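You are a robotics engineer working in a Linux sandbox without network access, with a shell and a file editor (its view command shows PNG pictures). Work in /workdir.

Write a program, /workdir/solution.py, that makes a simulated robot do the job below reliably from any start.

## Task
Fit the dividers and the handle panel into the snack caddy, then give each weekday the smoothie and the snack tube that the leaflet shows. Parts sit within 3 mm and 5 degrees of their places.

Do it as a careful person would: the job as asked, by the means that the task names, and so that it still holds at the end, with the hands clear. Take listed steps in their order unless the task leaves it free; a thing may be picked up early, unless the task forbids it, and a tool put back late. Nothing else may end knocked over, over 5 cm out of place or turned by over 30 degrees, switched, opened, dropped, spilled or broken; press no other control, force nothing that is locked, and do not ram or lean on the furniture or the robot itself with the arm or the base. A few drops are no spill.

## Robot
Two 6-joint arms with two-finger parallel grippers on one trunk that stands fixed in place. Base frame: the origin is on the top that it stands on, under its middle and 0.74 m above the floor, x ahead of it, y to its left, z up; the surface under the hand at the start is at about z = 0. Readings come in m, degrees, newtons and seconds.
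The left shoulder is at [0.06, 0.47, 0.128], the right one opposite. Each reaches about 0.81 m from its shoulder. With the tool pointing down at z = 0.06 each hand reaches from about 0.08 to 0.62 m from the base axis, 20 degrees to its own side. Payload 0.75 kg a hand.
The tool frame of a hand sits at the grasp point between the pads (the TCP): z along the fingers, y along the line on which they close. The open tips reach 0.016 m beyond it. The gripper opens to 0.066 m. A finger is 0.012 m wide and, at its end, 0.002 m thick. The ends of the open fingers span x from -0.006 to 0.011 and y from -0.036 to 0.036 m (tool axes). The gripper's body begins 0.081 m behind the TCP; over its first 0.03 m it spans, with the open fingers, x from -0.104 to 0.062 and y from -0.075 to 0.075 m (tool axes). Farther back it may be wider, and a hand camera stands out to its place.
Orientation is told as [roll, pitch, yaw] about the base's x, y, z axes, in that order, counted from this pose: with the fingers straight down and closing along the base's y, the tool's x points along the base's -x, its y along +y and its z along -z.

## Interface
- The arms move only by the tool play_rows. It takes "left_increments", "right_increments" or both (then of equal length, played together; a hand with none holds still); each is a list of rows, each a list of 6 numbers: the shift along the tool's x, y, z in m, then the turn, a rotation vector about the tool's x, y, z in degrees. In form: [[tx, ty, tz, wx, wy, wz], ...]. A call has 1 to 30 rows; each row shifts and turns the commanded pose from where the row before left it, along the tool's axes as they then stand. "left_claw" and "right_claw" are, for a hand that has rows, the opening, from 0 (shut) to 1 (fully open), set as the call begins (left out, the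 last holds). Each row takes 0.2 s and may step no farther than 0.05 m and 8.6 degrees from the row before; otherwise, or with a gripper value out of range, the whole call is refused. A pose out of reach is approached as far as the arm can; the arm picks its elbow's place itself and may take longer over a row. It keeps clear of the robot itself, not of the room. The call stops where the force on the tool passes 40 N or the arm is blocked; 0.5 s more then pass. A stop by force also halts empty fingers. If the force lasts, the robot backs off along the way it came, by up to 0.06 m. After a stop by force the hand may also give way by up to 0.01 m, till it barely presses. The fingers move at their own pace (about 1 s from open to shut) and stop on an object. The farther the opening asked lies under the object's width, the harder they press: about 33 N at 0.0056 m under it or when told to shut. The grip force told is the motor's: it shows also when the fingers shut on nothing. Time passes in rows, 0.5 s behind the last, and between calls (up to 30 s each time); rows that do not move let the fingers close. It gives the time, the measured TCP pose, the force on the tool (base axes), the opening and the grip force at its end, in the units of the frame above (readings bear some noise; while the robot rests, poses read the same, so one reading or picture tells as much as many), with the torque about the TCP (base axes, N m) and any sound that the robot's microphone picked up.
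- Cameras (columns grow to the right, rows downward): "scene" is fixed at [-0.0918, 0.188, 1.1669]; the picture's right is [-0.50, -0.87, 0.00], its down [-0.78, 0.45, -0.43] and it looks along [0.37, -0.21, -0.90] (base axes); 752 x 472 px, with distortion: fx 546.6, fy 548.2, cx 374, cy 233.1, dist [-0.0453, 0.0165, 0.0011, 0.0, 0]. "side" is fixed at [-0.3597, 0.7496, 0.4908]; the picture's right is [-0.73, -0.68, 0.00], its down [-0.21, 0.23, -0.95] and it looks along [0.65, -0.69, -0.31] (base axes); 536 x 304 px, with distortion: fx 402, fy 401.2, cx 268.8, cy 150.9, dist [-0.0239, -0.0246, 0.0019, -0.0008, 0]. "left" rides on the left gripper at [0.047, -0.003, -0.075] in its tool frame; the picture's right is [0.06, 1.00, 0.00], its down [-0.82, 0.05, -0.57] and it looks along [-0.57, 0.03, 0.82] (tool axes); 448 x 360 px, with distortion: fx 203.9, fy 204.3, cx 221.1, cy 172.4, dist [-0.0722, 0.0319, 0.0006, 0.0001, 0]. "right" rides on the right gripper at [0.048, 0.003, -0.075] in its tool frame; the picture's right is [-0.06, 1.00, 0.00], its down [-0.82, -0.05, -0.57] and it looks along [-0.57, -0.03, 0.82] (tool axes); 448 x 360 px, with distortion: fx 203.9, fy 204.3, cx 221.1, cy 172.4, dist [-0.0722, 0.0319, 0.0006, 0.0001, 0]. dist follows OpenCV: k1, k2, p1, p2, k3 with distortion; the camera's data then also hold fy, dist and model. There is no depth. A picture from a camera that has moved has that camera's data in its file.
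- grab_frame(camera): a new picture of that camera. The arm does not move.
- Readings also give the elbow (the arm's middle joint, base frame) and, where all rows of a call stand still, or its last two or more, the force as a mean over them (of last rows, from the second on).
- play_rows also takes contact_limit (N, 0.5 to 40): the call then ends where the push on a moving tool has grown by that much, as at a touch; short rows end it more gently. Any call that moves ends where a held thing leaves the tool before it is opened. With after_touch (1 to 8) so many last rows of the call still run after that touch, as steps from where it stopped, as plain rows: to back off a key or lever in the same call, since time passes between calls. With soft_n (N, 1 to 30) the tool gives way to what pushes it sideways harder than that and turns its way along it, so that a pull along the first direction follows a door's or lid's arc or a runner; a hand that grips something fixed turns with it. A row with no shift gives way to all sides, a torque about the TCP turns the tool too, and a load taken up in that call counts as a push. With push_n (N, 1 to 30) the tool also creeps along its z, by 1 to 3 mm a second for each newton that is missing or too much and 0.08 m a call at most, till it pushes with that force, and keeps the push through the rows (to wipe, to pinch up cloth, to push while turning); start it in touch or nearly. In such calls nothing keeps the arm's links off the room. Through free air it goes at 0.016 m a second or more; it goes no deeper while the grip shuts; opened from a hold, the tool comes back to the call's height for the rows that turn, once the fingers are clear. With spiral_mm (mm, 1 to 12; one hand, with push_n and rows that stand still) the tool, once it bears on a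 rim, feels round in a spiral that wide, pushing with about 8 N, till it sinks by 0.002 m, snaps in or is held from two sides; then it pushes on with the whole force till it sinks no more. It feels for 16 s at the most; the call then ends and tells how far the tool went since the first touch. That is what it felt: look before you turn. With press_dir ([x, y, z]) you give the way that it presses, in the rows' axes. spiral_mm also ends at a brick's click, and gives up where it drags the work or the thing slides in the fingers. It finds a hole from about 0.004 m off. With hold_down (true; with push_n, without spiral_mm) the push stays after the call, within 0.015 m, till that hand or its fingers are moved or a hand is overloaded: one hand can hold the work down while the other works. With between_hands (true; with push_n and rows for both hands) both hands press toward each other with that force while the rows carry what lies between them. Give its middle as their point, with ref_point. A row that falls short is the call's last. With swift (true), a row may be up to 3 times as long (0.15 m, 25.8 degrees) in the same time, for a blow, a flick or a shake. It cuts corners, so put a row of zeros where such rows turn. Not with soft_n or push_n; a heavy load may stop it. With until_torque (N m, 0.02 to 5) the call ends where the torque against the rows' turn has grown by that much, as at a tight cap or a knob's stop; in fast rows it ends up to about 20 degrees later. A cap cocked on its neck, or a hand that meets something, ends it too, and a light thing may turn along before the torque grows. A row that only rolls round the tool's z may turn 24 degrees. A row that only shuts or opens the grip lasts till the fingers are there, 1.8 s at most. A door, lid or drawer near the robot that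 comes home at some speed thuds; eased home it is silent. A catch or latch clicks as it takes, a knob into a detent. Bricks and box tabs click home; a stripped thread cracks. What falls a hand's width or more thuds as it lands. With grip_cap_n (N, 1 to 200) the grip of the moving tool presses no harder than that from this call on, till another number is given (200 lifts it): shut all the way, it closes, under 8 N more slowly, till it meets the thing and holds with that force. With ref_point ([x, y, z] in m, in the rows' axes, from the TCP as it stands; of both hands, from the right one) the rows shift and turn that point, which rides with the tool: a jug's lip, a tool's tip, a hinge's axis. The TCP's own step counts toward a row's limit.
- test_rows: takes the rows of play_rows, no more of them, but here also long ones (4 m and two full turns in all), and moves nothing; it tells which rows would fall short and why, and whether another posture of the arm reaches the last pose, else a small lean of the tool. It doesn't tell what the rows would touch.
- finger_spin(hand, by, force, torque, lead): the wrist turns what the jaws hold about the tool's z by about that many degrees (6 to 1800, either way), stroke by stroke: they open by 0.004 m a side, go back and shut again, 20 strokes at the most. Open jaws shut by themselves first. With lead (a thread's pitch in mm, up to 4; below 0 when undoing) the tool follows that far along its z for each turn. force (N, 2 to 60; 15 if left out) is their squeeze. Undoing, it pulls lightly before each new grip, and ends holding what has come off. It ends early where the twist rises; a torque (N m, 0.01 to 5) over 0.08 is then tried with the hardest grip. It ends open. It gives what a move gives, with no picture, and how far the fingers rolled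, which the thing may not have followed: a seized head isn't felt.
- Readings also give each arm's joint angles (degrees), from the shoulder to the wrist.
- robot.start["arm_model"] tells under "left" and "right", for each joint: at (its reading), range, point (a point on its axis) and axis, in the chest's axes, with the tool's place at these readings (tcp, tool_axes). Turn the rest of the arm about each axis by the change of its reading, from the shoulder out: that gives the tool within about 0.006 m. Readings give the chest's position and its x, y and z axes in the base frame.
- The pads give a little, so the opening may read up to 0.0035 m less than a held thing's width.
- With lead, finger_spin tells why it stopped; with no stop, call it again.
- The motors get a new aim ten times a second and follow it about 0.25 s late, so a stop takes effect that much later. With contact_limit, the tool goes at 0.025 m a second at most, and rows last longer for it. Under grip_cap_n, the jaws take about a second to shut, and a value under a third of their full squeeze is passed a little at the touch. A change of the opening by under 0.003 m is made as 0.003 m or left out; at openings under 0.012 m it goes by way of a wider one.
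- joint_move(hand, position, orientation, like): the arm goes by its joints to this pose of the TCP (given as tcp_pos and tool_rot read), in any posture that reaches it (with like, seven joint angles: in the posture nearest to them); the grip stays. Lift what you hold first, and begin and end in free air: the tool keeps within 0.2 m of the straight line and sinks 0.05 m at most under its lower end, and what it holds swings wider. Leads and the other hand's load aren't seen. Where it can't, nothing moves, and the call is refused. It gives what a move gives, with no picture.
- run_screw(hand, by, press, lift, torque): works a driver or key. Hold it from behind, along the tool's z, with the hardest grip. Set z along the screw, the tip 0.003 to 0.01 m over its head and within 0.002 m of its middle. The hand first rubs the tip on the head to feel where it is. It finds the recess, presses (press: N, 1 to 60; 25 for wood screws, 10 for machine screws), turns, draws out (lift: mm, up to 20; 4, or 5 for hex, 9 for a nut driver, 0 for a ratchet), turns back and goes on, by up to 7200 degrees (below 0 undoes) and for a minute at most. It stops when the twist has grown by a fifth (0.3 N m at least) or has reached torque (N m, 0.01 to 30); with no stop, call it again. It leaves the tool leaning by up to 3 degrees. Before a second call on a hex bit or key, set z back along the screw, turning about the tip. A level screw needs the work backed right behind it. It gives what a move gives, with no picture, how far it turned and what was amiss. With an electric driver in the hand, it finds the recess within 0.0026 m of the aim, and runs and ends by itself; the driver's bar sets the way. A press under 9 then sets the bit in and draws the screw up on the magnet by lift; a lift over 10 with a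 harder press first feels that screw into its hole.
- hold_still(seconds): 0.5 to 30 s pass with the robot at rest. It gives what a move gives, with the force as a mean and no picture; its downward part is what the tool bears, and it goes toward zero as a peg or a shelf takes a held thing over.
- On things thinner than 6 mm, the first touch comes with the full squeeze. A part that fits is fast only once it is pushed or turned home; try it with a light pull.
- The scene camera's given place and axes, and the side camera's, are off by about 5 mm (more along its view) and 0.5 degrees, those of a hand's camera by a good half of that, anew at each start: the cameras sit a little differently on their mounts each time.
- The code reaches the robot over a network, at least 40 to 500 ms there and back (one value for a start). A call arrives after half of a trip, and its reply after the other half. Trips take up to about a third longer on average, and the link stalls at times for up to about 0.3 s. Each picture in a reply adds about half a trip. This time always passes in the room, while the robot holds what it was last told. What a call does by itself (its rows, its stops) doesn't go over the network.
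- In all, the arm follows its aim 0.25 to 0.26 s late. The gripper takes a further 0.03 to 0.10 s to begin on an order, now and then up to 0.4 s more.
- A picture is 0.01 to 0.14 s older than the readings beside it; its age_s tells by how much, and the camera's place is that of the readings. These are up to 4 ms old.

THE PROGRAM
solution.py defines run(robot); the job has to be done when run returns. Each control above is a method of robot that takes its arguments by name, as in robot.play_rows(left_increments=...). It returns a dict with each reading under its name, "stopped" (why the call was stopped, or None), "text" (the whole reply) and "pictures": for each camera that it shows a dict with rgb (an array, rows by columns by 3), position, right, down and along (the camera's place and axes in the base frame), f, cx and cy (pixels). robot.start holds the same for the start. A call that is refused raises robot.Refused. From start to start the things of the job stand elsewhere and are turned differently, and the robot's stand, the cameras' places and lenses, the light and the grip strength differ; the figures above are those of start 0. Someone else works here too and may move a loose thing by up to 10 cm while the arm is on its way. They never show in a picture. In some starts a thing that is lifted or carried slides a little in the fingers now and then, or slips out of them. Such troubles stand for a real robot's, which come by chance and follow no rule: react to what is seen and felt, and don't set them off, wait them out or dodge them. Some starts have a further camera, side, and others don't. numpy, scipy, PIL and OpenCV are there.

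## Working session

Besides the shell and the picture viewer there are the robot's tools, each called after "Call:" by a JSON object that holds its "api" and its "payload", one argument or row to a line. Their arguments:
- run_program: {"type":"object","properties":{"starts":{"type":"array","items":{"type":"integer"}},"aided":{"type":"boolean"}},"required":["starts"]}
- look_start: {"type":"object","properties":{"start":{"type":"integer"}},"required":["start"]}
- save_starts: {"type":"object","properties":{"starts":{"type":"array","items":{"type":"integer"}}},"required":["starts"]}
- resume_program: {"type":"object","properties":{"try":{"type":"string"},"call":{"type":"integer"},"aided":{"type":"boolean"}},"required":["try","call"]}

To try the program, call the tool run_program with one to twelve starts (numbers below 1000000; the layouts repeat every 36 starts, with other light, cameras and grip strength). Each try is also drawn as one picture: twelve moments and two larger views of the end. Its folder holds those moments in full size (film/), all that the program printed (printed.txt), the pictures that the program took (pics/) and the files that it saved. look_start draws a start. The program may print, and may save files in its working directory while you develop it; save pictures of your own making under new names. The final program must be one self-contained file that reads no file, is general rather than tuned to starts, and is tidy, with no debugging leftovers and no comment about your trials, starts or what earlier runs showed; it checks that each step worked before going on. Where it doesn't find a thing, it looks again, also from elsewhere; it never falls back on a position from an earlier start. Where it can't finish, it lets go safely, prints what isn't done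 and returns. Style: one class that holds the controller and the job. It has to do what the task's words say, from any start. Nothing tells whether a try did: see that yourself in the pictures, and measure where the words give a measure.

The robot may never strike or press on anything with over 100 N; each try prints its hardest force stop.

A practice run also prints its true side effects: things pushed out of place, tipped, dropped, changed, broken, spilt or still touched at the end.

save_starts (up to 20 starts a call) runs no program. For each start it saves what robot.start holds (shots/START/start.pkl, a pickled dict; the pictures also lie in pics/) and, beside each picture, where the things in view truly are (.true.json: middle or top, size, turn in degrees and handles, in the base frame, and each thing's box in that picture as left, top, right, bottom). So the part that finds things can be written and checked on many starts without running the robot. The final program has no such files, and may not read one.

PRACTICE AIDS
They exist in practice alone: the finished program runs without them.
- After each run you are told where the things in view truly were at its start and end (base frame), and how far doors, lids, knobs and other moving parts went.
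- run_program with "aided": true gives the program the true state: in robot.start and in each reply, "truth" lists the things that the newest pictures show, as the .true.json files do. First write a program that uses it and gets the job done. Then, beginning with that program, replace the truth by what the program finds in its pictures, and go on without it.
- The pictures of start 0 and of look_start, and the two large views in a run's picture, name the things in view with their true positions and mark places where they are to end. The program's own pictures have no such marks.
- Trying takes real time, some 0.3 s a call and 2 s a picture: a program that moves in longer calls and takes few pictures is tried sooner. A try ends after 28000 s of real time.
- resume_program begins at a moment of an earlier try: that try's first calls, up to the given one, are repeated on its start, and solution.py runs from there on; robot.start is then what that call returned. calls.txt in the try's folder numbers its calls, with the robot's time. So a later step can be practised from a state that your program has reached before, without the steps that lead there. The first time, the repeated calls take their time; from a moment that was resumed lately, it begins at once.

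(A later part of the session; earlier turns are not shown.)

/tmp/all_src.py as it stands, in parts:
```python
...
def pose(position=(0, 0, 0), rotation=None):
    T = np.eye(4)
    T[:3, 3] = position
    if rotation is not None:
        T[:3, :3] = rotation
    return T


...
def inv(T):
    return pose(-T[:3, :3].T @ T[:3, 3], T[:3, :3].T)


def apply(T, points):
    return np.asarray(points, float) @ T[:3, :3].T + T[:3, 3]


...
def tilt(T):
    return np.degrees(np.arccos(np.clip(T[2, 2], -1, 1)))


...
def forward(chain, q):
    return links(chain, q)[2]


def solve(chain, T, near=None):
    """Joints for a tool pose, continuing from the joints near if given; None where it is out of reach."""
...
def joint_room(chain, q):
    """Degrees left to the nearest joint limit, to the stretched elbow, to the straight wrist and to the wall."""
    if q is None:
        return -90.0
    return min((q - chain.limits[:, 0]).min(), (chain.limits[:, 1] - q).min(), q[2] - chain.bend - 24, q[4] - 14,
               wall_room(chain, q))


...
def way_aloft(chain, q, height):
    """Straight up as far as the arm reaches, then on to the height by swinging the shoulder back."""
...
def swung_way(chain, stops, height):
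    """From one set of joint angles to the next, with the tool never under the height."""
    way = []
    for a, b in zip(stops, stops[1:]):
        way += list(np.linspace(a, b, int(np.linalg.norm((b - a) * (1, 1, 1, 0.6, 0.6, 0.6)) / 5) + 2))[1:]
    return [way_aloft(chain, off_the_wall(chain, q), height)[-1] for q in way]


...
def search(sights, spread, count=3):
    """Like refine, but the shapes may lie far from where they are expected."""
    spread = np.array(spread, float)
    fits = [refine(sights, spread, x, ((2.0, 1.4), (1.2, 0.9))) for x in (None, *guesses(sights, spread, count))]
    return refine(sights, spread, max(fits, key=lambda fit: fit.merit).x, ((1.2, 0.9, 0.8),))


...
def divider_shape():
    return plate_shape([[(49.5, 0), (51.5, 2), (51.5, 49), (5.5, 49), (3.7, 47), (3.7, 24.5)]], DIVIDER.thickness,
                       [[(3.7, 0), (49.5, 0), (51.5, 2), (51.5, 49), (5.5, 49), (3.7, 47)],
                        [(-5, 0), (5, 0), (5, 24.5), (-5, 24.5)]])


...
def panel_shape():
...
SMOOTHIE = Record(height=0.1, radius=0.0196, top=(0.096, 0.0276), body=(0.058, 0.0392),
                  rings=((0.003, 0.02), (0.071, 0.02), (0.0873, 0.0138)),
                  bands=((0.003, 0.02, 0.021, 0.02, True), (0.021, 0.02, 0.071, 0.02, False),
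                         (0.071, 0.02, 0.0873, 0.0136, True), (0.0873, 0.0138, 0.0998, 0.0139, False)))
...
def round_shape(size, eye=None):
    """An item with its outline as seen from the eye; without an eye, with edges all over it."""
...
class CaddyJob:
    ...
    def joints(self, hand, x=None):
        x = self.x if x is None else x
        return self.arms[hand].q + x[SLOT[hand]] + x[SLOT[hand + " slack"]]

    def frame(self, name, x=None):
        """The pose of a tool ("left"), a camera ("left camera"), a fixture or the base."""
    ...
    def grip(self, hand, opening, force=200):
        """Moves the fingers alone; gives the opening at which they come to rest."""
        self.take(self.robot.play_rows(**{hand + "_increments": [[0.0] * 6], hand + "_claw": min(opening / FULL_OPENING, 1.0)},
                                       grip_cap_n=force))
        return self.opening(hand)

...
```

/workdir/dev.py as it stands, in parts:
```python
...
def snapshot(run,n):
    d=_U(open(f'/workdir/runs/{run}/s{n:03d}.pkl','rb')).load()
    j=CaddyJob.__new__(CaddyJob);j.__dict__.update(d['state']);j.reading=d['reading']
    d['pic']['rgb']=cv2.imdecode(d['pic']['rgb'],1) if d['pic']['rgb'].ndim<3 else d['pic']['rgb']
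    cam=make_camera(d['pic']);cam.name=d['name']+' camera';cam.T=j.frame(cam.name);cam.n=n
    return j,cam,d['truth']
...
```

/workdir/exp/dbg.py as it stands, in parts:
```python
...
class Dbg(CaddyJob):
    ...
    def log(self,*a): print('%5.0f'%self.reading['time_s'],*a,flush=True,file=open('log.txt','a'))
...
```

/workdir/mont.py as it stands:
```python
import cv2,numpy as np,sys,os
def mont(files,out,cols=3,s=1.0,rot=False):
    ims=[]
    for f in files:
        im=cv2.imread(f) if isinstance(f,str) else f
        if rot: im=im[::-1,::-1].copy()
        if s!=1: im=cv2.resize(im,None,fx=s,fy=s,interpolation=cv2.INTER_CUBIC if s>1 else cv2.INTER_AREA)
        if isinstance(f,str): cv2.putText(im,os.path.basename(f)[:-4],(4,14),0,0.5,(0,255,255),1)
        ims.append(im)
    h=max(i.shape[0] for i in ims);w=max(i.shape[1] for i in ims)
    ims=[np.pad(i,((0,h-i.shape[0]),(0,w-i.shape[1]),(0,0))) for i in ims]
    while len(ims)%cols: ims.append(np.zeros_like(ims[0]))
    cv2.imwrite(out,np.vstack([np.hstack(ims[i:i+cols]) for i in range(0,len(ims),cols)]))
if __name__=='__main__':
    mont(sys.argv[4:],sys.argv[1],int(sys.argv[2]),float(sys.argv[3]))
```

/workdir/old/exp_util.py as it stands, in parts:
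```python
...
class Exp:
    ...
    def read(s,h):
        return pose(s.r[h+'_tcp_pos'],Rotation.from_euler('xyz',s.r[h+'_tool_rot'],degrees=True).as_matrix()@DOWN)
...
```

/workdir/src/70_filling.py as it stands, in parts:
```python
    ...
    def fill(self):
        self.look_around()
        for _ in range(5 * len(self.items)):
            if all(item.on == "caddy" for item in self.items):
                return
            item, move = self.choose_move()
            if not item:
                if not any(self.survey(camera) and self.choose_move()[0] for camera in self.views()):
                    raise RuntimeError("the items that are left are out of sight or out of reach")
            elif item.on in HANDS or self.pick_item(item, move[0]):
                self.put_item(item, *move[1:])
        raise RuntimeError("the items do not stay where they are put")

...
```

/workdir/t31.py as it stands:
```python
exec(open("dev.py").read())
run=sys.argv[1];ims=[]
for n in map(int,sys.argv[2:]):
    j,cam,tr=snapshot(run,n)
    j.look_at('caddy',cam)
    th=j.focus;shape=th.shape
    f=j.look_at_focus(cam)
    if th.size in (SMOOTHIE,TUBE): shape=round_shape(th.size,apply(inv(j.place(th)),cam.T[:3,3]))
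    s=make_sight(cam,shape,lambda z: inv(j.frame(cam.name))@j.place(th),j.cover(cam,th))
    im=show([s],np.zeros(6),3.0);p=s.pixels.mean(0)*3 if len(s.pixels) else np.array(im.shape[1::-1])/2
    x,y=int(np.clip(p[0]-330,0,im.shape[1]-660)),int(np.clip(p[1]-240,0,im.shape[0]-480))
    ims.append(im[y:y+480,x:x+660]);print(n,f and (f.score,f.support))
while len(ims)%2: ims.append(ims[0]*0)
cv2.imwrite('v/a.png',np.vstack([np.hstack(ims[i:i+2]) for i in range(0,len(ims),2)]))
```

```bash
cd /workdir && cat > t43.py <<'E'
exec(open("dev.py").read())
j,cam,tr=snapshot('021_start54',171);j2,_,_=snapshot('021_start54',172)
arm=j.arms['left'];it=j2.focus
q0=solve(arm.chain,pose((0.143,-0.127,0.115),j.frame('left')[:3,:3]));q1=j2.joints('left')
print(q0,q1,joint_room(arm.chain,q0))
up=way_aloft(arm.chain,q0,.27);down=way_aloft(arm.chain,q1,.27)[::-1]
sw=swung_way(arm.chain,[up[-1],down[0]],.27)
C=inv(j2.frame('caddy'))
for q in up+sw+down[1:]:
    T=forward(arm.chain,q);P=T@it.T
    print(q.round(0),(T[:3,3]*1e3).round(),'foot in caddy',(apply(C,P[:3,3])*1e3).round(),'tilt %.0f'%tilt(P))
print(it.hold.grip.lean,it.hold.grip.key,it.T)
E
python3 t43.py; python3 t31.py 021_start54 170 171
```

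```text
[-82.896  38.815  55.441   2.694  65.565  -8.555] [-60.434  13.401  88.957 -13.818  64.012  44.818] 20.210403481062656
[-83.  39.  55.   3.  66.  -9.] [ 143. -127.  115.] foot in caddy [ 71. 160.  32.] tilt 1
[-83.  39.  52.   3.  69.  -8.] [ 143. -127.  135.] foot in caddy [ 71. 160.  52.] tilt 1
[-83.  39.  48.   3.  73.  -8.] [ 143. -127.  155.] foot in caddy [ 71. 160.  72.] tilt 1
[-83.  39.  43.   3.  77.  -8.] [ 143. -127.  175.] foot in caddy [ 71. 160.  92.] tilt 1
[-83.  37.  43.   3.  77.  -8.] [ 143. -125.  196.] foot in caddy [ 71. 161. 113.] tilt 3
[-83.  35.  43.   3.  77.  -8.] [ 142. -122.  217.] foot in caddy [ 71. 161. 134.] tilt 5
[-83.  33.  43.   3.  77.  -8.] [ 142. -119.  238.] foot in caddy [ 71. 160. 156.] tilt 7
[-83.  31.  43.   3.  77.  -8.] [ 141. -115.  258.] foot in caddy [ 72. 159. 177.] tilt 9
[-83.  33.  38.   2.  81.  -8.] [ 141. -115.  270.] foot in caddy [ 72. 159. 188.] tilt 9
[-81.  31.  41.   1.  81.  -4.] [ 156. -103.  270.] foot in caddy [ 60. 142. 188.] tilt 8
[-79.  29.  44.  -0.  82.   1.] [170. -90. 271.] foot in caddy [ 49. 125. 188.] tilt 6
[-77.  27.  46.  -2.  82.   5.] [183. -77. 271.] foot in caddy [ 39. 108. 188.] tilt 5
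[-75.  25.  49.  -3.  83.   9.] [195. -63. 271.] foot in caddy [ 31.  91. 188.] tilt 4
[-73.  24.  51.  -4.  83.  14.] [206. -49. 271.] foot in caddy [ 23.  73. 188.] tilt 3
[-71.  22.  54.  -6.  83.  18.] [217. -35. 271.] foot in caddy [ 16.  56. 188.] tilt 2
[-69.  20.  57.  -7.  84.  22.] [226. -20. 271.] foot in caddy [ 10.  39. 188.] tilt 1
[-67.  18.  59.  -8.  84.  27.] [234.  -5. 271.] foot in caddy [  6.  21. 188.] tilt 1
[-65.  16.  62. -10.  85.  31.] [242.  10. 271.] foot in caddy [  2.   4. 188.] tilt 0
[-62.  15.  65. -11.  85.  35.] [248.  26. 270.] foot in caddy [ -1. -12. 187.] tilt 0
[-60.  13.  67. -12.  86.  40.] [254.  41. 270.] foot in caddy [ -3. -29. 187.] tilt 1
[-60.  12.  71. -13.  82.  40.] [254.  41. 253.] foot in caddy [ -3. -29. 170.] tilt 1
[-60.  12.  76. -13.  78.  41.] [254.  41. 233.] foot in caddy [ -3. -29. 150.] tilt 1
[-60.  12.  79. -13.  75.  42.] [254.  41. 213.] foot in caddy [ -3. -29. 130.] tilt 1
[-60.  12.  83. -13.  71.  43.] [254.  41. 193.] foot in caddy [ -3. -29. 110.] tilt 1
[-60.  13.  86. -13.  67.  44.] [254.  41. 173.] foot in caddy [ -3. -29.  90.] tilt 1
[-60.  13.  89. -14.  64.  45.] [254.  41. 153.] foot in caddy [ -3. -29.  70.] tilt 1
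20 (20, 285, 0) [[-0.943  0.    -0.333  0.026]
 [ 0.     1.     0.     0.   ]
 [ 0.333  0.    -0.943  0.079]
 [ 0.     0.     0.     1.   ]]
170 (np.float64(0.821782481707745), 63.4826967119233)
171 (np.float64(0.8181481918984275), 73.56515825486693)
```

View /workdir/v/a.png

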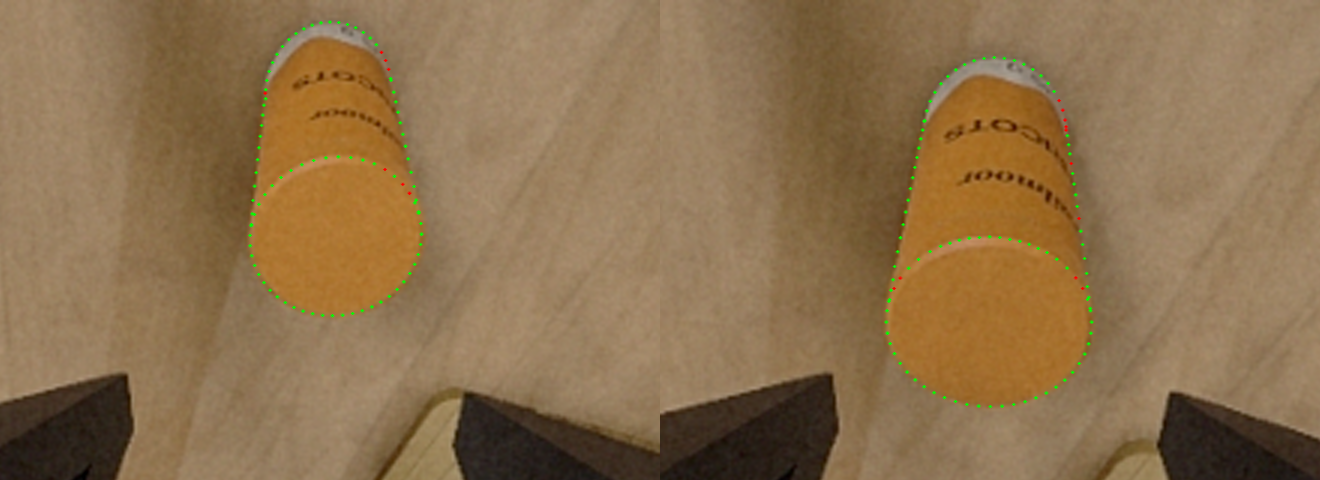

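```bash
cd /workdir && cat > t44.py <<'E'
import glob,re,numpy as np,sys
sc=[];first=[];big=[];conf=[]
for f in sorted(sum([glob.glob(f'runs/{r}_start*/log.txt') for r in sys.argv[1:]],[])):
    L=open(f).read().split('\n');n=0
    for i,l in enumerate(L):
        if 'MOVE' in l: n=0;mv=l
        if ' foot ' in l:
            p=L[i-1];m=re.search(r'obs (\d+) (\w+) e\d+ (FAILED)? ?([\d.]+)/(\d+) \[(.*?)\] \[(.*?)\]',p)
            if not m: continue
            s=float(m[4]);sc.append((s,int(m[5]),bool(m[3])))
            d=np.array(m[6].split(),float);r=np.array(m[7].split(),float)
            if s<0.56 or m[3] or np.linalg.norm(d)>5 or abs(r).max()>3: big.append((f.split('/')[1],m[1],n,mv[11:40],m[3] or '',s,m[5],d.tolist(),r.tolist()))
            if n==0: first.append(np.array(re.search(r'\[(.*?)\]',l)[1].split(),float))
            n+=1
        if 'confirmed' in l:
            m=re.search(r'obs (\d+) (\w+) e(\d+) (FAILED)? ?([\d.]+)/(\d+) \[(.*?)\] \[(.*?)\]',L[i-1])
            if m and int(m[3])in range(50,100): conf.append((int(m[3]),float(m[5]),int(m[6])))
sc=np.array(sc);print(len(sc),np.percentile(sc[:,0],[0,1,5,25,50,75]),np.percentile(sc[:,1],[0,1,5,25,50]))
first=np.array(first);print(len(first),first.mean(0),first.std(0),abs(first).max(0),np.sort(abs(first[:,1]))[-10:])
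for b in big: print(*b)
conf=np.array(conf)
for e in set(conf[:,0]): c=conf[conf[:,0]==e];print(e,len(c),np.percentile(c[:,1],[0,5,25,50]),np.percentile(c[:,2],[0,5,25,50]))
E
python3 t44.py 018 019 021 | cut -c1-170
```

```text
661 [0.6  0.65 0.7  0.77 0.81 0.85] [10.  19.6 53.  64.  73. ]
185 [ 0.10108108 -0.28864865 62.70594595] [2.4285462  2.49703193 2.63022295] [ 7.5  8.4 70.7] [5.1 5.1 5.4 5.7 5.8 5.9 5.9 6.4 6.4 8.4]
019_start42 130 0 strawberry smoothie right 10   0.6 71 [0.9, -0.2, -5.3] [-0.0, -0.4, 0.0]
019_start45 80 2 blueberry smoothie right -10   0.74 59 [-8.2, -0.0, -0.5] [-0.0, 5.3, -0.0]
019_start45 85 1 mango smoothie right -10 gaps  0.71 63 [-4.5, 0.1, -1.4] [0.1, 3.3, -0.0]
019_start45 86 2 mango smoothie right -10 gaps  0.73 63 [6.4, 0.7, 0.7] [0.4, -4.0, 0.1]
019_start45 111 0 pistachio tube right 10 gaps   0.73 67 [-4.9, -0.1, 0.4] [0.0, 3.6, -0.0]
019_start60 90 0 strawberry smoothie right -10  0.83 74 [2.2, 0.2, -4.7] [0.1, -0.9, -0.0]
019_start60 108 0 apricot tube right -20 gaps [  0.94 61 [-6.6, -0.0, 1.1] [-0.0, 4.6, -0.0]
019_start60 116 8 apricot tube right -20 gaps [  0.83 51 [-4.9, -0.0, 0.2] [-0.0, 3.7, -0.0]
019_start60 127 5 apricot tube right -20 gaps [  0.84 54 [-6.9, 0.1, 0.2] [0.1, 5.1, -0.0]
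021_start62 126 3 pistachio tube right 10 gaps  FAILED 0.89 11 [0.0, 0.0, 0.0] [0.0, 0.0, 0.0]
021_start62 130 7 pistachio tube right 10 gaps  FAILED 0.87 10 [0.0, 0.0, 0.0] [0.0, 0.0, 0.0]
021_start62 134 11 pistachio tube right 10 gaps  FAILED 0.92 10 [0.0, 0.0, 0.0] [0.0, 0.0, 0.0]
54.0 81 [0.61 0.71 0.78 0.84] [15. 36. 45. 56.]
```

```bash
cd /workdir && for f in runs/01[4-9]_start*/log.txt runs/021_start*/log.txt; do grep -n -B3 "slipped out" $f | grep -E "go |grip |TROUBLE" | cut -c1-75 | sed "s#^#$(basename $(dirname $f)) #" | tail -n +1 | awk '{printf "%s\n",$0}' | sed -E 's/ +/ /g; s/miss.*//; s/RuntimeError//' ; done | head -90
```

```text
(no output)
```

```bash
cd /workdir && cat src/10_vision.py
```

```text
# ---------------------------------------------------------------- cameras

CELL = 0.0025


def make_camera(picture):
    """A picture with its lens and its pose T (x right, y down, z along the view).
    Its channels are brightness, red against green and green against blue, all logarithmic."""
    u, _, vt = np.linalg.svd(np.array([picture["right"], picture["down"], picture["along"]]).T)
    rgb = np.ascontiguousarray(picture["rgb"])
    log = np.log(rgb.astype(np.float32) + 14)
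    tint = np.dstack([log[..., 0] - log[..., 1], log[..., 1] - log[..., 2]])
    return Record(rgb=rgb, size=np.array(rgb.shape[1::-1]), T=pose(picture["position"], u @ vt), maps={},
                  K=np.array([[picture["f"], 0, picture["cx"]], [0, picture.get("fy", picture["f"]), picture["cy"]],
                              [0, 0, 1.0]]), dist=np.array(picture.get("dist", np.zeros(5)), float),
                  channels=np.dstack([cv2.GaussianBlur(log.mean(2), (0, 0), 0.5),
                                      1.2 * cv2.GaussianBlur(tint, (0, 0), 0.9)]))


def to_pixels(camera, local):
    """Pixels of points in the camera's axes; points far outside the view stay outside it."""
    z = np.maximum(local[..., 2], 1e-4)
    x, y = local[..., 0] / z, local[..., 1] / z
    r2 = np.minimum(x * x + y * y, 3.0)
    k1, k2, p1, p2, k3 = camera.dist
    gain = 1 + r2 * (k1 + r2 * (k2 + r2 * k3))
    xc, yc = np.clip(x, -2, 2), np.clip(y, -2, 2)
    u = x * gain + 2 * p1 * xc * yc + p2 * (r2 + 2 * xc * xc)
    v = y * gain + p1 * (r2 + 2 * yc * yc) + 2 * p2 * xc * yc
    return np.stack([camera.K[0, 0] * u + camera.K[0, 2], camera.K[1, 1] * v + camera.K[1, 2]], -1)


def project(camera, points):
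    return to_pixels(camera, apply(inv(camera.T), points))


def in_picture(camera, pixels, border=3):
    return (pixels > border).all(-1) & (pixels < camera.size - 1 - border).all(-1)


def on_level(camera, pixels, z):
    """Where the rays through the pixels meet the height z."""
    flat = cv2.undistortPoints(np.asarray(pixels, float).reshape(-1, 1, 2), camera.K, camera.dist)[:, 0]
    rays = np.c_[flat, np.ones(len(flat))] @ camera.T[:3, :3].T
    return camera.T[:3, 3] + rays * ((z - camera.T[2, 3]) / rays[:, 2:])


def top_view(camera, level, cover=None):
    """A grid of places at the height level, the picture's channels there, and which of them it shows."""
    grid = np.dstack([*np.meshgrid(np.arange(-0.25, 0.85, CELL), np.arange(-0.8, 0.8, CELL), indexing="ij")])
    grid = np.dstack([grid, np.full(grid.shape[:2], level)])
    local = apply(inv(camera.T), grid)
    pixels = to_pixels(camera, local)
    shown = in_picture(camera, pixels) & (local[..., 2] > 0.02)
    if cover:
        coarse = local[2::4, 2::4]
        covered = hidden(cover, np.zeros(3), coarse.reshape(-1, 3)).reshape(coarse.shape[:2])
        shown &= cv2.resize(covered.astype(np.uint8), shown.shape[::-1]) == 0
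    return grid, pick(camera.channels, pixels), shown


def pick(image, pixels):
    """The image's values at a grid of pixels."""
    return cv2.remap(image, pixels.astype(np.float32), None, cv2.INTER_LINEAR, borderMode=cv2.BORDER_REPLICATE)


# ---------------------------------------------------------------- shapes
# A shape has edges to look for (ends, the way to the darker side if known, weight)
# and convex solids (sets of planes) that hide what lies behind them.

def new_shape():
    return Record(edges=np.zeros((0, 10)), solids=[], points=None)


def add_edge(shape, a, b, darker=(0, 0, 0), weight=1.0):
    shape.edges = np.vstack([shape.edges, np.r_[a, b, darker, weight]])


def add_solid(shape, corners, margin=-0.0002):
    planes = np.unique(np.round(ConvexHull(corners).equations, 7), axis=0)
    planes[:, 3] -= margin
    shape.solids.append(planes)


def add_block(shape, xs, ys, zs, margin=-0.0002):
    add_solid(shape, [(x, y, z) for x in xs for y in ys for z in zs], margin)


def add_shape(shape, other, T, edges=True):
    if edges:
        e = other.edges
        moved = np.c_[apply(T, e[:, :3]), apply(T, e[:, 3:6]), e[:, 6:9] @ T[:3, :3].T, e[:, 9]]
        shape.edges = np.vstack([shape.edges, moved])
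    back = inv(T)
    shape.solids += [planes @ back for planes in other.solids]
    return shape


def ring(radius, z, count=16):
    angles = np.linspace(0, 2 * np.pi, count, endpoint=False)
    return np.c_[radius * np.cos(angles), radius * np.sin(angles), np.full(count, z)]


def edge_points(shape):
    if shape.points is None:
        points = np.vstack([np.linspace(e[:3], e[3:6], int(np.linalg.norm(e[3:6] - e[:3]) / 0.006) + 2) for e in shape.edges])
        shape.points = points[np.unique(np.round(points / 0.002), axis=0, return_index=True)[1]]
    return shape.points


def hidden(shape, eye, points):
    """Which points have one of the shape's solids between them and the eye."""
    result = np.zeros(len(points), bool)
    for planes in shape.solids:
        slope = planes[:, :3] @ (points - eye).T
        slope[slope == 0] = 1e-12
        t = -(planes[:, :3] @ eye + planes[:, 3])[:, None] / slope
        result |= np.where(slope < 0, t, 0).max(0) < np.minimum(np.where(slope > 0, t, 1).min(0), 1)
    return result


# ---------------------------------------------------------------- edge fitting

DIRECTIONS = 8
FAIR_STEP = 0.035


def colour_steps(camera, pixels, normals, polarity, reach):
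    """Offsets along the normals of the five strongest colour steps, and their strengths from 0 to 1."""
    if not len(pixels):
        return np.zeros((0, 5)), np.zeros((0, 5))
    s = np.arange(-reach - 1.5, reach + 1.6, 0.5)
    along = normals[:, ::-1] * [1, -1]
    profile = sum(pick(camera.channels, (pixels + shift * along)[:, None] + s[:, None] * normals[:, None])
                  for shift in (-1.5, -0.5, 0.5, 1.5)) / 4
    slope = (profile[:, 4:] + profile[:, 3:-1] - profile[:, 1:-3] - profile[:, :-4]) / 3
    size = np.linalg.norm(slope, axis=2)
    left, mid, right = size[:, :-2], size[:, 1:-1], size[:, 2:]
    offsets = s[3:-3] + 0.25 * (right - left) / np.maximum(2 * mid - left - right, 1e-6)
    strength = mid ** 2 / (mid ** 2 + FAIR_STEP ** 2) * ((mid >= left) & (mid > right))
    strength *= np.where(slope[:, 1:-1, 0] * polarity[:, None] > 0.3 * mid, 0.1, 1.0)
    best = np.argsort(-strength, axis=1)[:, :5]
    return np.take_along_axis(offsets, best, 1), np.take_along_axis(strength, best, 1)


def edge_field(channels):
    """Strength and direction of the colour steps in an image."""
    gx, gy = (cv2.Sobel(channels, -1, *order, scale=1 / 8) for order in ((1, 0), (0, 1)))
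    xx, xy, yy = (cv2.GaussianBlur((a * b).sum(2), (0, 0), 0.8) for a, b in ((gx, gx), (gx, gy), (gy, gy)))
    power = np.hypot(2 * xy, xx - yy)
    return power / (power + 1.5 * FAIR_STEP ** 2), 0.5 * np.arctan2(2 * xy, xx - yy)


def edge_nearness(field, angle, blur):
    """How much more edge with its normal at that angle lies near each pixel than round about."""
    aligned = np.cos(field[1] - np.float32(angle))
    for _ in range(4):
        aligned *= aligned
    aligned *= field[0]
    return cv2.GaussianBlur(aligned, (0, 0), blur) - 0.5 * cv2.GaussianBlur(aligned, (0, 0), 3 * blur)


def nearness_maps(camera, blur):
    if blur not in camera.maps:
        field = camera.maps.get("field") or camera.maps.setdefault("field", edge_field(camera.channels))
        camera.maps[blur] = np.array([np.pad(edge_nearness(field, k * np.pi / DIRECTIONS, blur)[1:-1, 1:-1], 1)
                                      for k in range(DIRECTIONS)])
    return camera.maps[blur]


def make_sight(camera, shape, place, cover=None):
    """One shape in one picture. place(x) is its pose in the camera's axes for the unknowns x;
    cover holds what else may hide it, in the camera's axes."""
    return Record(camera=camera, shape=shape, place=place, cover=cover)


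def sample_edges(sight, x, spacing=4.0):
    """Spreads points over the edges that the camera sees; edges that fall on one line share its weight."""
    camera, T, edges = sight.camera, sight.place(x), sight.shape.edges
    ends = np.clip(to_pixels(camera, apply(T, edges[:, :6].reshape(-1, 2, 3))), -600, 1200)
    counts = np.clip(np.linalg.norm(ends[:, 0] - ends[:, 1], axis=1) / spacing + 0.6, 0, 120).astype(int)
    index = np.repeat(np.arange(len(edges)), counts)
    share = (np.arange(len(index)) - np.repeat(np.cumsum(counts) - counts, counts) + 0.5) / counts[index]
    e = edges[index]
    points = e[:, :3] + share[:, None] * (e[:, 3:6] - e[:, :3])
    local = apply(T, points)
    pixels = to_pixels(camera, local)
    keep = (local[:, 2] > 0.02) & in_picture(camera, pixels)
    if sight.cover:
        keep[keep] = ~hidden(sight.cover, np.zeros(3), local[keep])
    keep[keep] = ~hidden(sight.shape, inv(T)[:3, 3], points[keep])
    sight.points, sight.pixels, e = points[keep], pixels[keep], e[keep]
    along = to_pixels(camera, apply(T, sight.points + 1e-3 * (e[:, 3:6] - e[:, :3]))) - sight.pixels
    sight.normals = along[:, ::-1] * [-1, 1] / np.maximum(np.linalg.norm(along, axis=1), 1e-9)[:, None]
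    darker = to_pixels(camera, apply(T, sight.points + 1e-4 * e[:, 6:9])) - sight.pixels
    sight.polarity = np.sign((darker * sight.normals).sum(1)) * e[:, 6:9].any(1)
    sight.weights = e[:, 9] / KDTree(sight.pixels).query_ball_point(sight.pixels, 0.45 * spacing, return_length=True)


def point_shifts(sights, x):
    return np.vstack([to_pixels(s.camera, apply(s.place(x), s.points)) - s.pixels for s in sights])


def refine(sights, spread, x=None, stages=((3.0, 2.0, 1.4), (1.4, 1.0, 0.8, 0.8))):
    """Moves the unknowns x, which scatter by spread round zero, till the shapes lie on the pictures' edges.
    Gives x, its covariance, the matched share of the edges (score) and their amount (support)."""
    spread = np.array(spread, float)
    x = np.zeros(len(spread)) if x is None else x
    for widths in stages:
        for s in sights:
            sample_edges(s, x)
        steps = [colour_steps(s.camera, s.pixels, s.normals, s.polarity, np.ceil(2.5 * widths[0])) for s in sights]
        offsets, strengths = (np.vstack(column) for column in zip(*steps))
        normals, weights = np.vstack([s.normals for s in sights]), np.concatenate([s.weights for s in sights])
        slopes = np.einsum("nak,na->nk", jacobian(lambda v: point_shifts(sights, v), x, spread), normals)
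        for width in widths:
            across = (point_shifts(sights, x) * normals).sum(1)
            z, step = x / spread, np.zeros(len(x))
            for _ in range(4):
                miss = offsets - (across + slopes @ step)[:, None]
                like = strengths * np.exp(-0.5 * (miss / width) ** 2)
                match = like.max(1)
                like *= (weights / (like.sum(1) + 0.25))[:, None] / width ** 2
                info = (slopes.T * like.sum(1)) @ slopes + np.eye(len(x))
                step += np.linalg.solve(info, slopes.T @ (like * miss).sum(1) - z - step)
            x = x + step * spread
    support = float(match @ weights)
    score = support / max(weights.sum(), 1e-9)
    return Record(x=x, cov=np.linalg.inv(info) * np.outer(spread, spread), score=score, support=support,
                  merit=support * score - ((x / spread) ** 2).sum())


def guesses(sights, spread, count):
    """The most promising, mutually different values of the unknowns within about two spreads."""
    rng, size = np.random.default_rng(0), len(spread)
    parts = []
    for s in sights:
        sample_edges(s, np.zeros(size), spacing=7.0)
        angles = np.arctan2(s.normals[:, 1], s.normals[:, 0])
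        slopes = jacobian(lambda v: point_shifts([s], v), np.zeros(size), spread).astype(np.float32)
        parts.append((s, np.round(angles / np.pi * DIRECTIONS).astype(int) % DIRECTIONS, slopes))
    stacked = np.vstack([slopes.reshape(-1, size) for _, _, slopes in parts])
    if not len(stacked):
        return [np.zeros(size)]
    metric = 2 * stacked.T @ stacked / len(stacked)

    def value(z, blur):
        total = -0.075 * (z ** 2).sum(1)
        for s, directions, slopes in parts:
            u, v = (np.clip(s.pixels[:, k].astype(np.float32) + 0.5 + z @ slopes[:, k].T, 0, s.camera.size[k] - 1)
                    .astype(np.int32) for k in (0, 1))
            total = total + nearness_maps(s.camera, blur)[directions, v, u] @ s.weights * blur
        return total

    def distinct(z, values, number, apart):
        chosen, order = [], np.argsort(-values)[:1500]
        while len(order) and len(chosen) < number:
            chosen.append(order[0])
            d = z[order] - z[order[0]]
            order = order[((d @ metric) * d).sum(1) > apart ** 2]
        return z[chosen]

    z = rng.normal(size=(int(np.clip(25 * np.trace(metric), 600, 8000)), size)).astype(np.float32)
    z = distinct(z, value(z, 3.0), 20, 5.0)
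    for blur, reach in ((3.0, 3.5), (3.0, 2.5), (1.4, 2.0), (1.4, 1.5), (1.4, 1.0)):
        root = np.linalg.cholesky(np.linalg.inv(metric * size / reach ** 2 / 1.5 + 3 * np.eye(size)))
        tries = (z[:, None] + rng.normal(size=(len(z), 50, size)) @ root.T).astype(np.float32)
        tries[:, 0] = z
        values = value(tries.reshape(-1, size), blur).reshape(len(z), -1)
        z = tries[np.arange(len(z)), values.argmax(1)]
    return list(distinct(z, values.max(1), count, 3.0) * spread)


def search(sights, spread, count=3):
    """Like refine, but the shapes may lie far from where they are expected."""
    spread = np.array(spread, float)
    fits = [refine(sights, spread, x, ((2.0, 1.4), (1.2, 0.9))) for x in (None, *guesses(sights, spread, count))]
    return refine(sights, spread, max(fits, key=lambda fit: fit.merit).x, ((1.2, 0.9, 0.8),))


def likely_places(camera, shape, level, cover, room, turns=360, count=8):
    """Places (x, y, yaw) at which a picture has a shape's square-set edges of the height level,
    anywhere that room(points) is above zero."""
    grid, channels, shown = top_view(camera, level, cover)
    shown &= room(grid.reshape(-1, 3)).reshape(shown.shape) > 0
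    power, angle = edge_field(channels)
    lines = [e for e in shape.edges if max(abs(e[2] - level), abs(e[5] - level)) < 0.002]
    rim, peaks, places = 76, [], []
    for yaw in np.arange(0, 90, 3.0):
        maps = [edge_nearness((power * shown, angle), np.radians(90 * k - yaw), 1.4) for k in (0, 1)]
        for quarter in range(turns // 90):
            R, total = rot("z", yaw + 90 * quarter), np.zeros(np.subtract(shown.shape, 2 * rim), np.float32)
            for e in lines:
                run = e[3:6] - e[:3]
                steps, nearness = int(np.linalg.norm(run) / 0.012), maps[(quarter + (abs(run[1]) > abs(run[0]))) % 2]
                for k in range(steps):
                    i, j = np.round((R @ (e[:3] + run * (k + 0.5) / steps))[:2] / CELL).astype(int) + rim
                    total += nearness[i:i + total.shape[0], j:j + total.shape[1]]
            for _ in range(2):
                i, j = np.unravel_index(total.argmax(), total.shape)
                peaks.append((total[i, j], *grid[i + rim, j + rim, :2], yaw + 90 * quarter))
                cv2.circle(total, (int(j), int(i)), 8, -1.0, -1)
    for _, x, y, yaw in sorted(peaks, reverse=True):
        if all(np.hypot(x - a, y - b) > 0.012 or abs(wrap(yaw - c, turns)) > 8 for a, b, c in places):
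            places.append((x, y, yaw))
    return places[:count]


def fit_place(camera, shape, place, spread, cover):
    """Fits a shape that stands on the table near the place (x, y, yaw)."""
    sight = make_sight(camera, shape, lambda v: inv(camera.T) @ flat_pose(*v[:3] + place, v[3]), cover)
    fit = search([sight], (*spread, 0.006), 2)
    fit.place = fit.x[:3] + place
    return fit
```

```bash
cd /workdir && grep -h "TROUBLE" runs/01[4-9]_start*/log.txt runs/021_start*/log.txt | sed -E 's/^ *[0-9]+ //' | cut -c1-110 | sed -E 's/[0-9]+/N/g' | sort | uniq -c | sort -rn | head -20;  for f in runs/01[4-9]_start*/log.txt runs/021_start*/log.txt; do grep -B4 -E "TROUBLE.*(left the|leaves|has stopped)" $f | grep -E "go |grip |TROUBLE" | sed -E 's/ +/ /g; s/miss.*//; s/RuntimeError.*//; s/-> //' | tr '\n' '|' | sed "s#^#$(basename $(dirname $f)) #; s#TROUBLE |#\n#g" ; done | head -40
```

```text
     16 TROUBLE RuntimeError('the right arm does not get to its goal')
      8 TROUBLE RuntimeError('the right arm has stopped: stopped in row N (right hand): the held thing left the tool; 
      7 TROUBLE RuntimeError('the rack is not where it was')
      4 TROUBLE RuntimeError('the fingers have missed the apricot tube')
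      3 TROUBLE RuntimeError('the right arm has stopped: stopped in row N (right hand): the held thing left the tool;
      3 TROUBLE RuntimeError('a divider does not go down in its grooves')
      2 TROUBLE RuntimeError('the right arm has stopped: stopped in row N (right hand): the arm was blocked (upper arm
      2 TROUBLE RuntimeError('a apricot tube is not where it was')
      2 TROUBLE RuntimeError('a almond tube is not where it was')
      1 TROUBLE RuntimeError('the right arm has stopped: stopped in row N (right hand): the arm was blocked (hand on t
      1 TROUBLE RuntimeError('the left arm has stopped: stopped in row N (left hand): the held thing left the tool; th
      1 TROUBLE RuntimeError('the caddy is not where it was')
      1 TROUBLE RuntimeError('a strawberry smoothie is not where it was')
      1 TROUBLE RuntimeError('a handle panel does not go down in its grooves')
      1 TROUBLE RuntimeError('a apricot tube does not enter its cell')
      1 TROUBLE RuntimeError("the right arm has stopped: stopped in row N (right hand): the arm was blocked (arm near 
015_start13  526 go right 3 [ 84. -268. 84.] | 528 grip right [ 0 14] 0.036 12.9| 529 go right 4 [ 84. -270. 112.] | 532 go right 32 [ 218. -159. 154.] | 532 
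015_start34  62 go right 20 [221. -59. 219.] | 65 go right 2 [221. -59. 219.] | 65 
016_start0  369 go right 1 [ 413. -315. 137.] | 371 go right 4 [ 413. -315. 113.] | 373 grip right [ 0 14] 0.0274 12.1| 375 go right 4 [ 414. -316. 141.] | 375 
 655 go right 4 [ 325. -331. 36.] | 657 grip right [ 0 14] 0.0383 12.3| 659 go right 4 [ 325. -331. 66.] | 661 go right 39 [ 276. -327. 99.] | 661 
016_start1  578 go right 4 [ 347. -302. 35.] | 580 grip right [ 0 14] 0.0378 12.8| 581 go right 4 [ 346. -302. 64.] | 591 go right 45 [ 331. -317. 103.] | 591 
 618 go right 3 [ 413. -261. 38.] | 620 grip right [ 0 14] 0.0381 12.4| 621 go right 4 [ 414. -260. 67.] | 631 go right 50 [ 336. -380. 100.] | 631 
016_start22  838 go right 3 [ 139. -351. 55.] | 840 go right 3 [ 139. -351. 49.] | 840 
 973 go right 3 [ 137. -350. 49.] | 975 go right 3 [ 137. -350. 49.] | 976 go right 3 [ 137. -350. 49.] | 978 go right 8 [ 137. -350. 25.] | 978 
 1014 go right 3 [ 143. -351. 50.] | 1016 go right 8 [ 143. -351. 26.] | 1018 go right 5 [ 143. -351. 26.] | 1020 go right 5 [ 143. -351. 26.] | 1020 
016_start34  533 go right 3 [ 95. -315. 84.] | 534 go right 1 [ 95. -315. 84.] | 536 grip right [ 0 14] 0.0361 12.1| 539 go right 4 [ 95. -315. 113.] | 539 
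 773 go right 3 [ 417. -551. 29.] | 775 grip right [ 0 14] 0.0383 11.8| 777 go right 4 [ 416. -551. 58.] | 780 go right 47 [150. 54. 56.] | 780 
018_start32  768 go right 3 [ 235. -538. 31.] | 770 grip right [ 0 14] 0.0378 12.9| 772 go right 4 [ 234. -538. 60.] | 775 go right 41 [ 284. -276. 65.] | 775 
019_start42  296 go right 3 [ 267. -436. 114.] | 297 go right 1 [ 267. -436. 114.] | 299 grip right [ 0 14] 0.027 12.4| 301 go right 4 [ 267. -437. 144.] | 301 
019_start60  688 go right 1 [ 271. -293. 33.] | 690 grip right [ 0 14] 0.0349 12.1| 691 go right 4 [ 271. -294. 62.] | 701 go right 39 [ 275. -307. 96.] | 701 
021_start39  761 go left 3 [125. 45. 27.] | 762 grip left [ 0 14] 0.0384 13.1| 764 go left 4 [124. 45. 57.] | 767 go left 35 [176. 112. 90.] | 767 
021_start54  538 go right 1 [ 264. -251. 93.] | 540 grip right [ 0 14] 0.0359 12.8| 541 go right 4 [ 263. -251. 123.] | 544 go right 31 [151. 61. 157.] | 544 
```

```bash
cd /workdir && ls exp runs | tr '\n' ' '; cat b.sh mk.sh; grep -l "pickle.load\|_U(" exp/*.py; tail -25 exp/e4.py 2>/dev/null; grep -c . runs/021_start54/calls.txt; sed -n 1,5p runs/021_start54/calls.txt
```

```text
exp: _e.py dbg.py e1.py e2.py e3.py e4.py e5.py  runs: 003_start0 004_start0 005_start1 005_start13 005_start2 006_start1 007_start1 007_start2 007_start3 008_start1 008_start2 009_start0 010_start2 010_start3 010_start5 010_start7 011_start10 011_start13 011_start2 011_start7 012_start7 013_start7 014_start2 015_start0 015_start1 015_start13 015_start22 015_start34 015_start7 016_start0 016_start1 016_start13 016_start22 016_start34 016_start7 017_start22 018_start10 018_start14 018_start21 018_start22 018_start32 018_start35 019_start39 019_start42 019_start45 019_start59 019_start60 019_start63 020_start22 021_start39 021_start41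 021_start45 021_start47 021_start54 021_start60 021_start62 021_start65 #!/bin/bash
cd /workdir; cat exp/dbg.py exp/${1:-e3}.py > exp/_e.py; ./mk.sh exp/_e.py
#!/bin/bash
# ./mk.sh [exp file]  builds solution.py from src/*.py (+ an experiment that overrides run)
cd /workdir; cat src/[0-9]*.py $1 > solution.py; python3 -m py_compile solution.py && wc -l solution.py
def run(robot):
    j=Dbg(robot);hand='right';arm=j.arms[hand];rng=np.random.default_rng(1)
    j.anchor(hand);j.travel(hand,tool_pose((0.2,-0.25,0.25),55,0));j.anchor(hand)
    out=[];t0=time.time()
    while len(out)<700:
        r,a=rng.uniform(0.1,0.26),rng.uniform(0,125)
        p=arm.chain.shoulder*(1,1,0)+r*rot('z',a)[:,0]+(0,0,rng.choice([0.025,0.05,0.09,0.11]))
        T=tool_pose(p,rng.uniform(-180,180),rng.uniform(-50,50))
        q=reach(arm.chain,T,4)
        if q is None: continue
        way=[forward(arm.chain,k) for k in np.linspace(arm.q,solve(arm.chain,raised(T,.12)) if reach(arm.chain,raised(T,.12)) is not None else q,4)[1:]]+[T]
        rows=[untwist(inv(A)@B).tolist() for A,B in zip([arm.command]+way,way)]
        try: res=robot.test_rows(right_increments=rows)
        except robot.Refused as e: res={'text':'REF '+str(e)}
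        out.append((T,q,{k:v for k,v in res.items() if k!='pictures'}))
        if len(out)<3: print(str(out[-1][2])[:500])
    pickle.dump((arm.chain,out),open('tests.pkl','wb'))
560
1 0.1 s grab_frame
2 1.2 s joint_move
3 3.2 s play_rows
4 4.0 s joint_move
5 6.0 s play_rows
```

```bash
cd /workdir && cat > t45.py <<'E'
import glob,re,numpy as np,sys,collections
S=collections.defaultdict(list);big=[]
for f in sorted(sum([glob.glob(f'runs/{r}_start*/log.txt') for r in sys.argv[1:]],[])):
    for l in open(f):
        m=re.search(r'^ *(\d+) +obs (\d+) (\w+) +e(\d+) (FAILED)? ?([\d.]+)/(\d+) \[(.*?)\] \[(.*?)\]',l)
        if not m: continue
        e=int(m[4]);S[e].append((float(m[6]),int(m[7]),bool(m[5])))
        d=np.array(m[8].split(),float);r=np.array(m[9].split(),float)
        if e in(36,)or 100<e<130 and 0:
            if abs(r[1])>2.5 or abs(d[2])>3.5 or abs(d[0])>4.5: big.append((f.split('/')[1][4:],m[1],m[3],e,m[6],d.tolist(),r.tolist()))
for e in sorted(S):
    a=np.array(S[e]);print(e,len(a),'fail',int(a[:,2].sum()),np.percentile(a[:,0],[0,1,5,25,50]).round(2),np.percentile(a[:,1],[0,1,5,50]).round())
for b in big: print(*b)
E
python3 t45.py 016 018 019 021 | cut -c1-150; python3 - <<'E'
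exec(open('/workdir/dev.py').read())
print(len(divider_shape().edges),len(panel_shape().edges),len(round_shape(SMOOTHIE,(1,0,1)).edges))
E
```

```text
4 78 fail 0 [0.59 0.59 0.6  0.68 0.7 ] [ 34.  41.  48. 172.]
6 52 fail 0 [0.93 0.94 0.96 0.97 0.98] [119. 119. 124. 136.]
8 78 fail 0 [0.8  0.82 0.83 0.88 0.9 ] [161. 172. 198. 296.]
36 946 fail 18 [0.   0.53 0.62 0.69 0.76] [ 0.  2. 17. 47.]
48 118 fail 0 [0.78 0.8  0.84 0.88 0.91] [38. 38. 42. 49.]
54 773 fail 10 [0.32 0.54 0.7  0.77 0.83] [10. 20. 42. 65.]
66 308 fail 2 [0.51 0.55 0.59 0.7  0.76] [ 75. 104. 136. 213.]
96 6 fail 0 [0.73 0.73 0.74 0.8  0.82] [51. 51. 51. 56.]
102 409 fail 0 [0.45 0.55 0.61 0.7  0.76] [ 45.  51.  56. 203.]
104 830 fail 0 [0.52 0.59 0.65 0.73 0.78] [44. 53. 63. 85.]
114 255 fail 3 [0.53 0.55 0.61 0.66 0.73] [ 57.  63.  74. 139.]
118 51 fail 1 [0.62 0.63 0.65 0.7  0.76] [ 69.  70.  76. 103.]
138 250 fail 0 [0.55 0.57 0.59 0.68 0.72] [ 94. 104. 157. 270.]
154 51 fail 0 [0.54 0.55 0.62 0.66 0.73] [ 94.  95. 106. 151.]
174 263 fail 0 [0.47 0.5  0.58 0.67 0.71] [ 58.  70.  95. 271.]
190 50 fail 0 [0.62 0.62 0.63 0.71 0.74] [190. 194. 206. 248.]
210 280 fail 0 [0.54 0.59 0.61 0.7  0.74] [ 89. 195. 211. 277.]
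226 50 fail 0 [0.61 0.61 0.65 0.69 0.75] [225. 230. 239. 300.]
262 95 fail 12 [0.58 0.58 0.6  0.65 0.71] [ 83. 122. 161. 256.]
324 1219 fail 6 [0.51 0.55 0.6  0.66 0.7 ] [ 89. 121. 161. 347.]
start0 78 right 36 0.69 [-1.3, 0.2, -1.7] [-0.0, 4.3, -0.1]
start1 133 right 36 0.70 [-0.1, 0.1, -2.2] [0.1, 3.3, -0.0]
start1 176 right 36 0.70 [-0.8, -0.2, -1.7] [-0.0, 5.1, 0.1]
start1 189 right 36 0.79 [0.6, -0.1, 4.1] [-0.0, 0.9, 0.0]
start22 76 left 36 0.72 [-1.2, -0.2, 2.7] [-0.0, 2.7, 0.0]
start34 254 left 36 0.75 [-2.1, -0.0, -1.4] [-0.0, 3.0, 0.0]
start10 164 left 36 0.76 [-0.6, 0.0, -0.6] [0.0, -2.8, -0.2]
start14 216 right 36 0.82 [-0.5, -0.1, -0.8] [-0.0, 3.2, 0.1]
start21 119 right 36 0.68 [-1.3, -0.0, -2.2] [0.1, 3.6, -0.1]
start21 204 right 36 0.65 [-2.1, -0.2, -2.6] [-0.1, 5.7, 0.2]
start35 99 right 36 0.65 [-2.3, 0.6, 0.2] [0.1, 2.6, -0.0]
start59 132 right 36 0.65 [-2.8, -0.1, -3.0] [-0.0, 6.4, -0.0]
start60 57 right 36 0.82 [-0.7, 0.0, -2.6] [0.0, 3.2, 0.1]
start39 93 left 36 0.68 [-7.7, -0.2, -5.2] [0.2, 13.0, -0.6]
start39 99 right 36 0.62 [-0.2, 0.1, -5.0] [-0.1, 7.5, -0.1]
start39 189 right 36 0.71 [-1.2, 0.1, -1.8] [0.1, 3.1, -0.1]
start54 102 right 36 0.61 [2.4, -0.0, 2.0] [-0.0, -4.3, 0.0]
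start54 107 right 36 0.63 [3.1, 0.0, 2.5] [-0.0, -3.5, 0.1]
start60 104 right 36 0.62 [-5.0, -1.9, -3.7] [-0.4, 7.5, -0.3]
start60 105 right 36 0.89 [-5.7, 0.1, -6.3] [0.0, 13.7, 0.1]
start60 123 left 36 0.78 [-1.6, -0.0, 4.7] [-0.0, 1.0, 0.1]
start60 204 right 36 0.86 [-3.1, -0.0, -1.6] [0.0, 4.5, -0.1]
start65 112 right 36 0.70 [2.4, 0.0, 2.3] [-0.0, -2.8, 0.0]
start65 159 right 36 0.68 [-2.2, 0.0, -1.5] [-0.0, 3.6, 0.0]
start65 159 left 36 0.82 [0.2, 0.0, 0.6] [-0.1, -2.6, 0.1]
36 114 104
```

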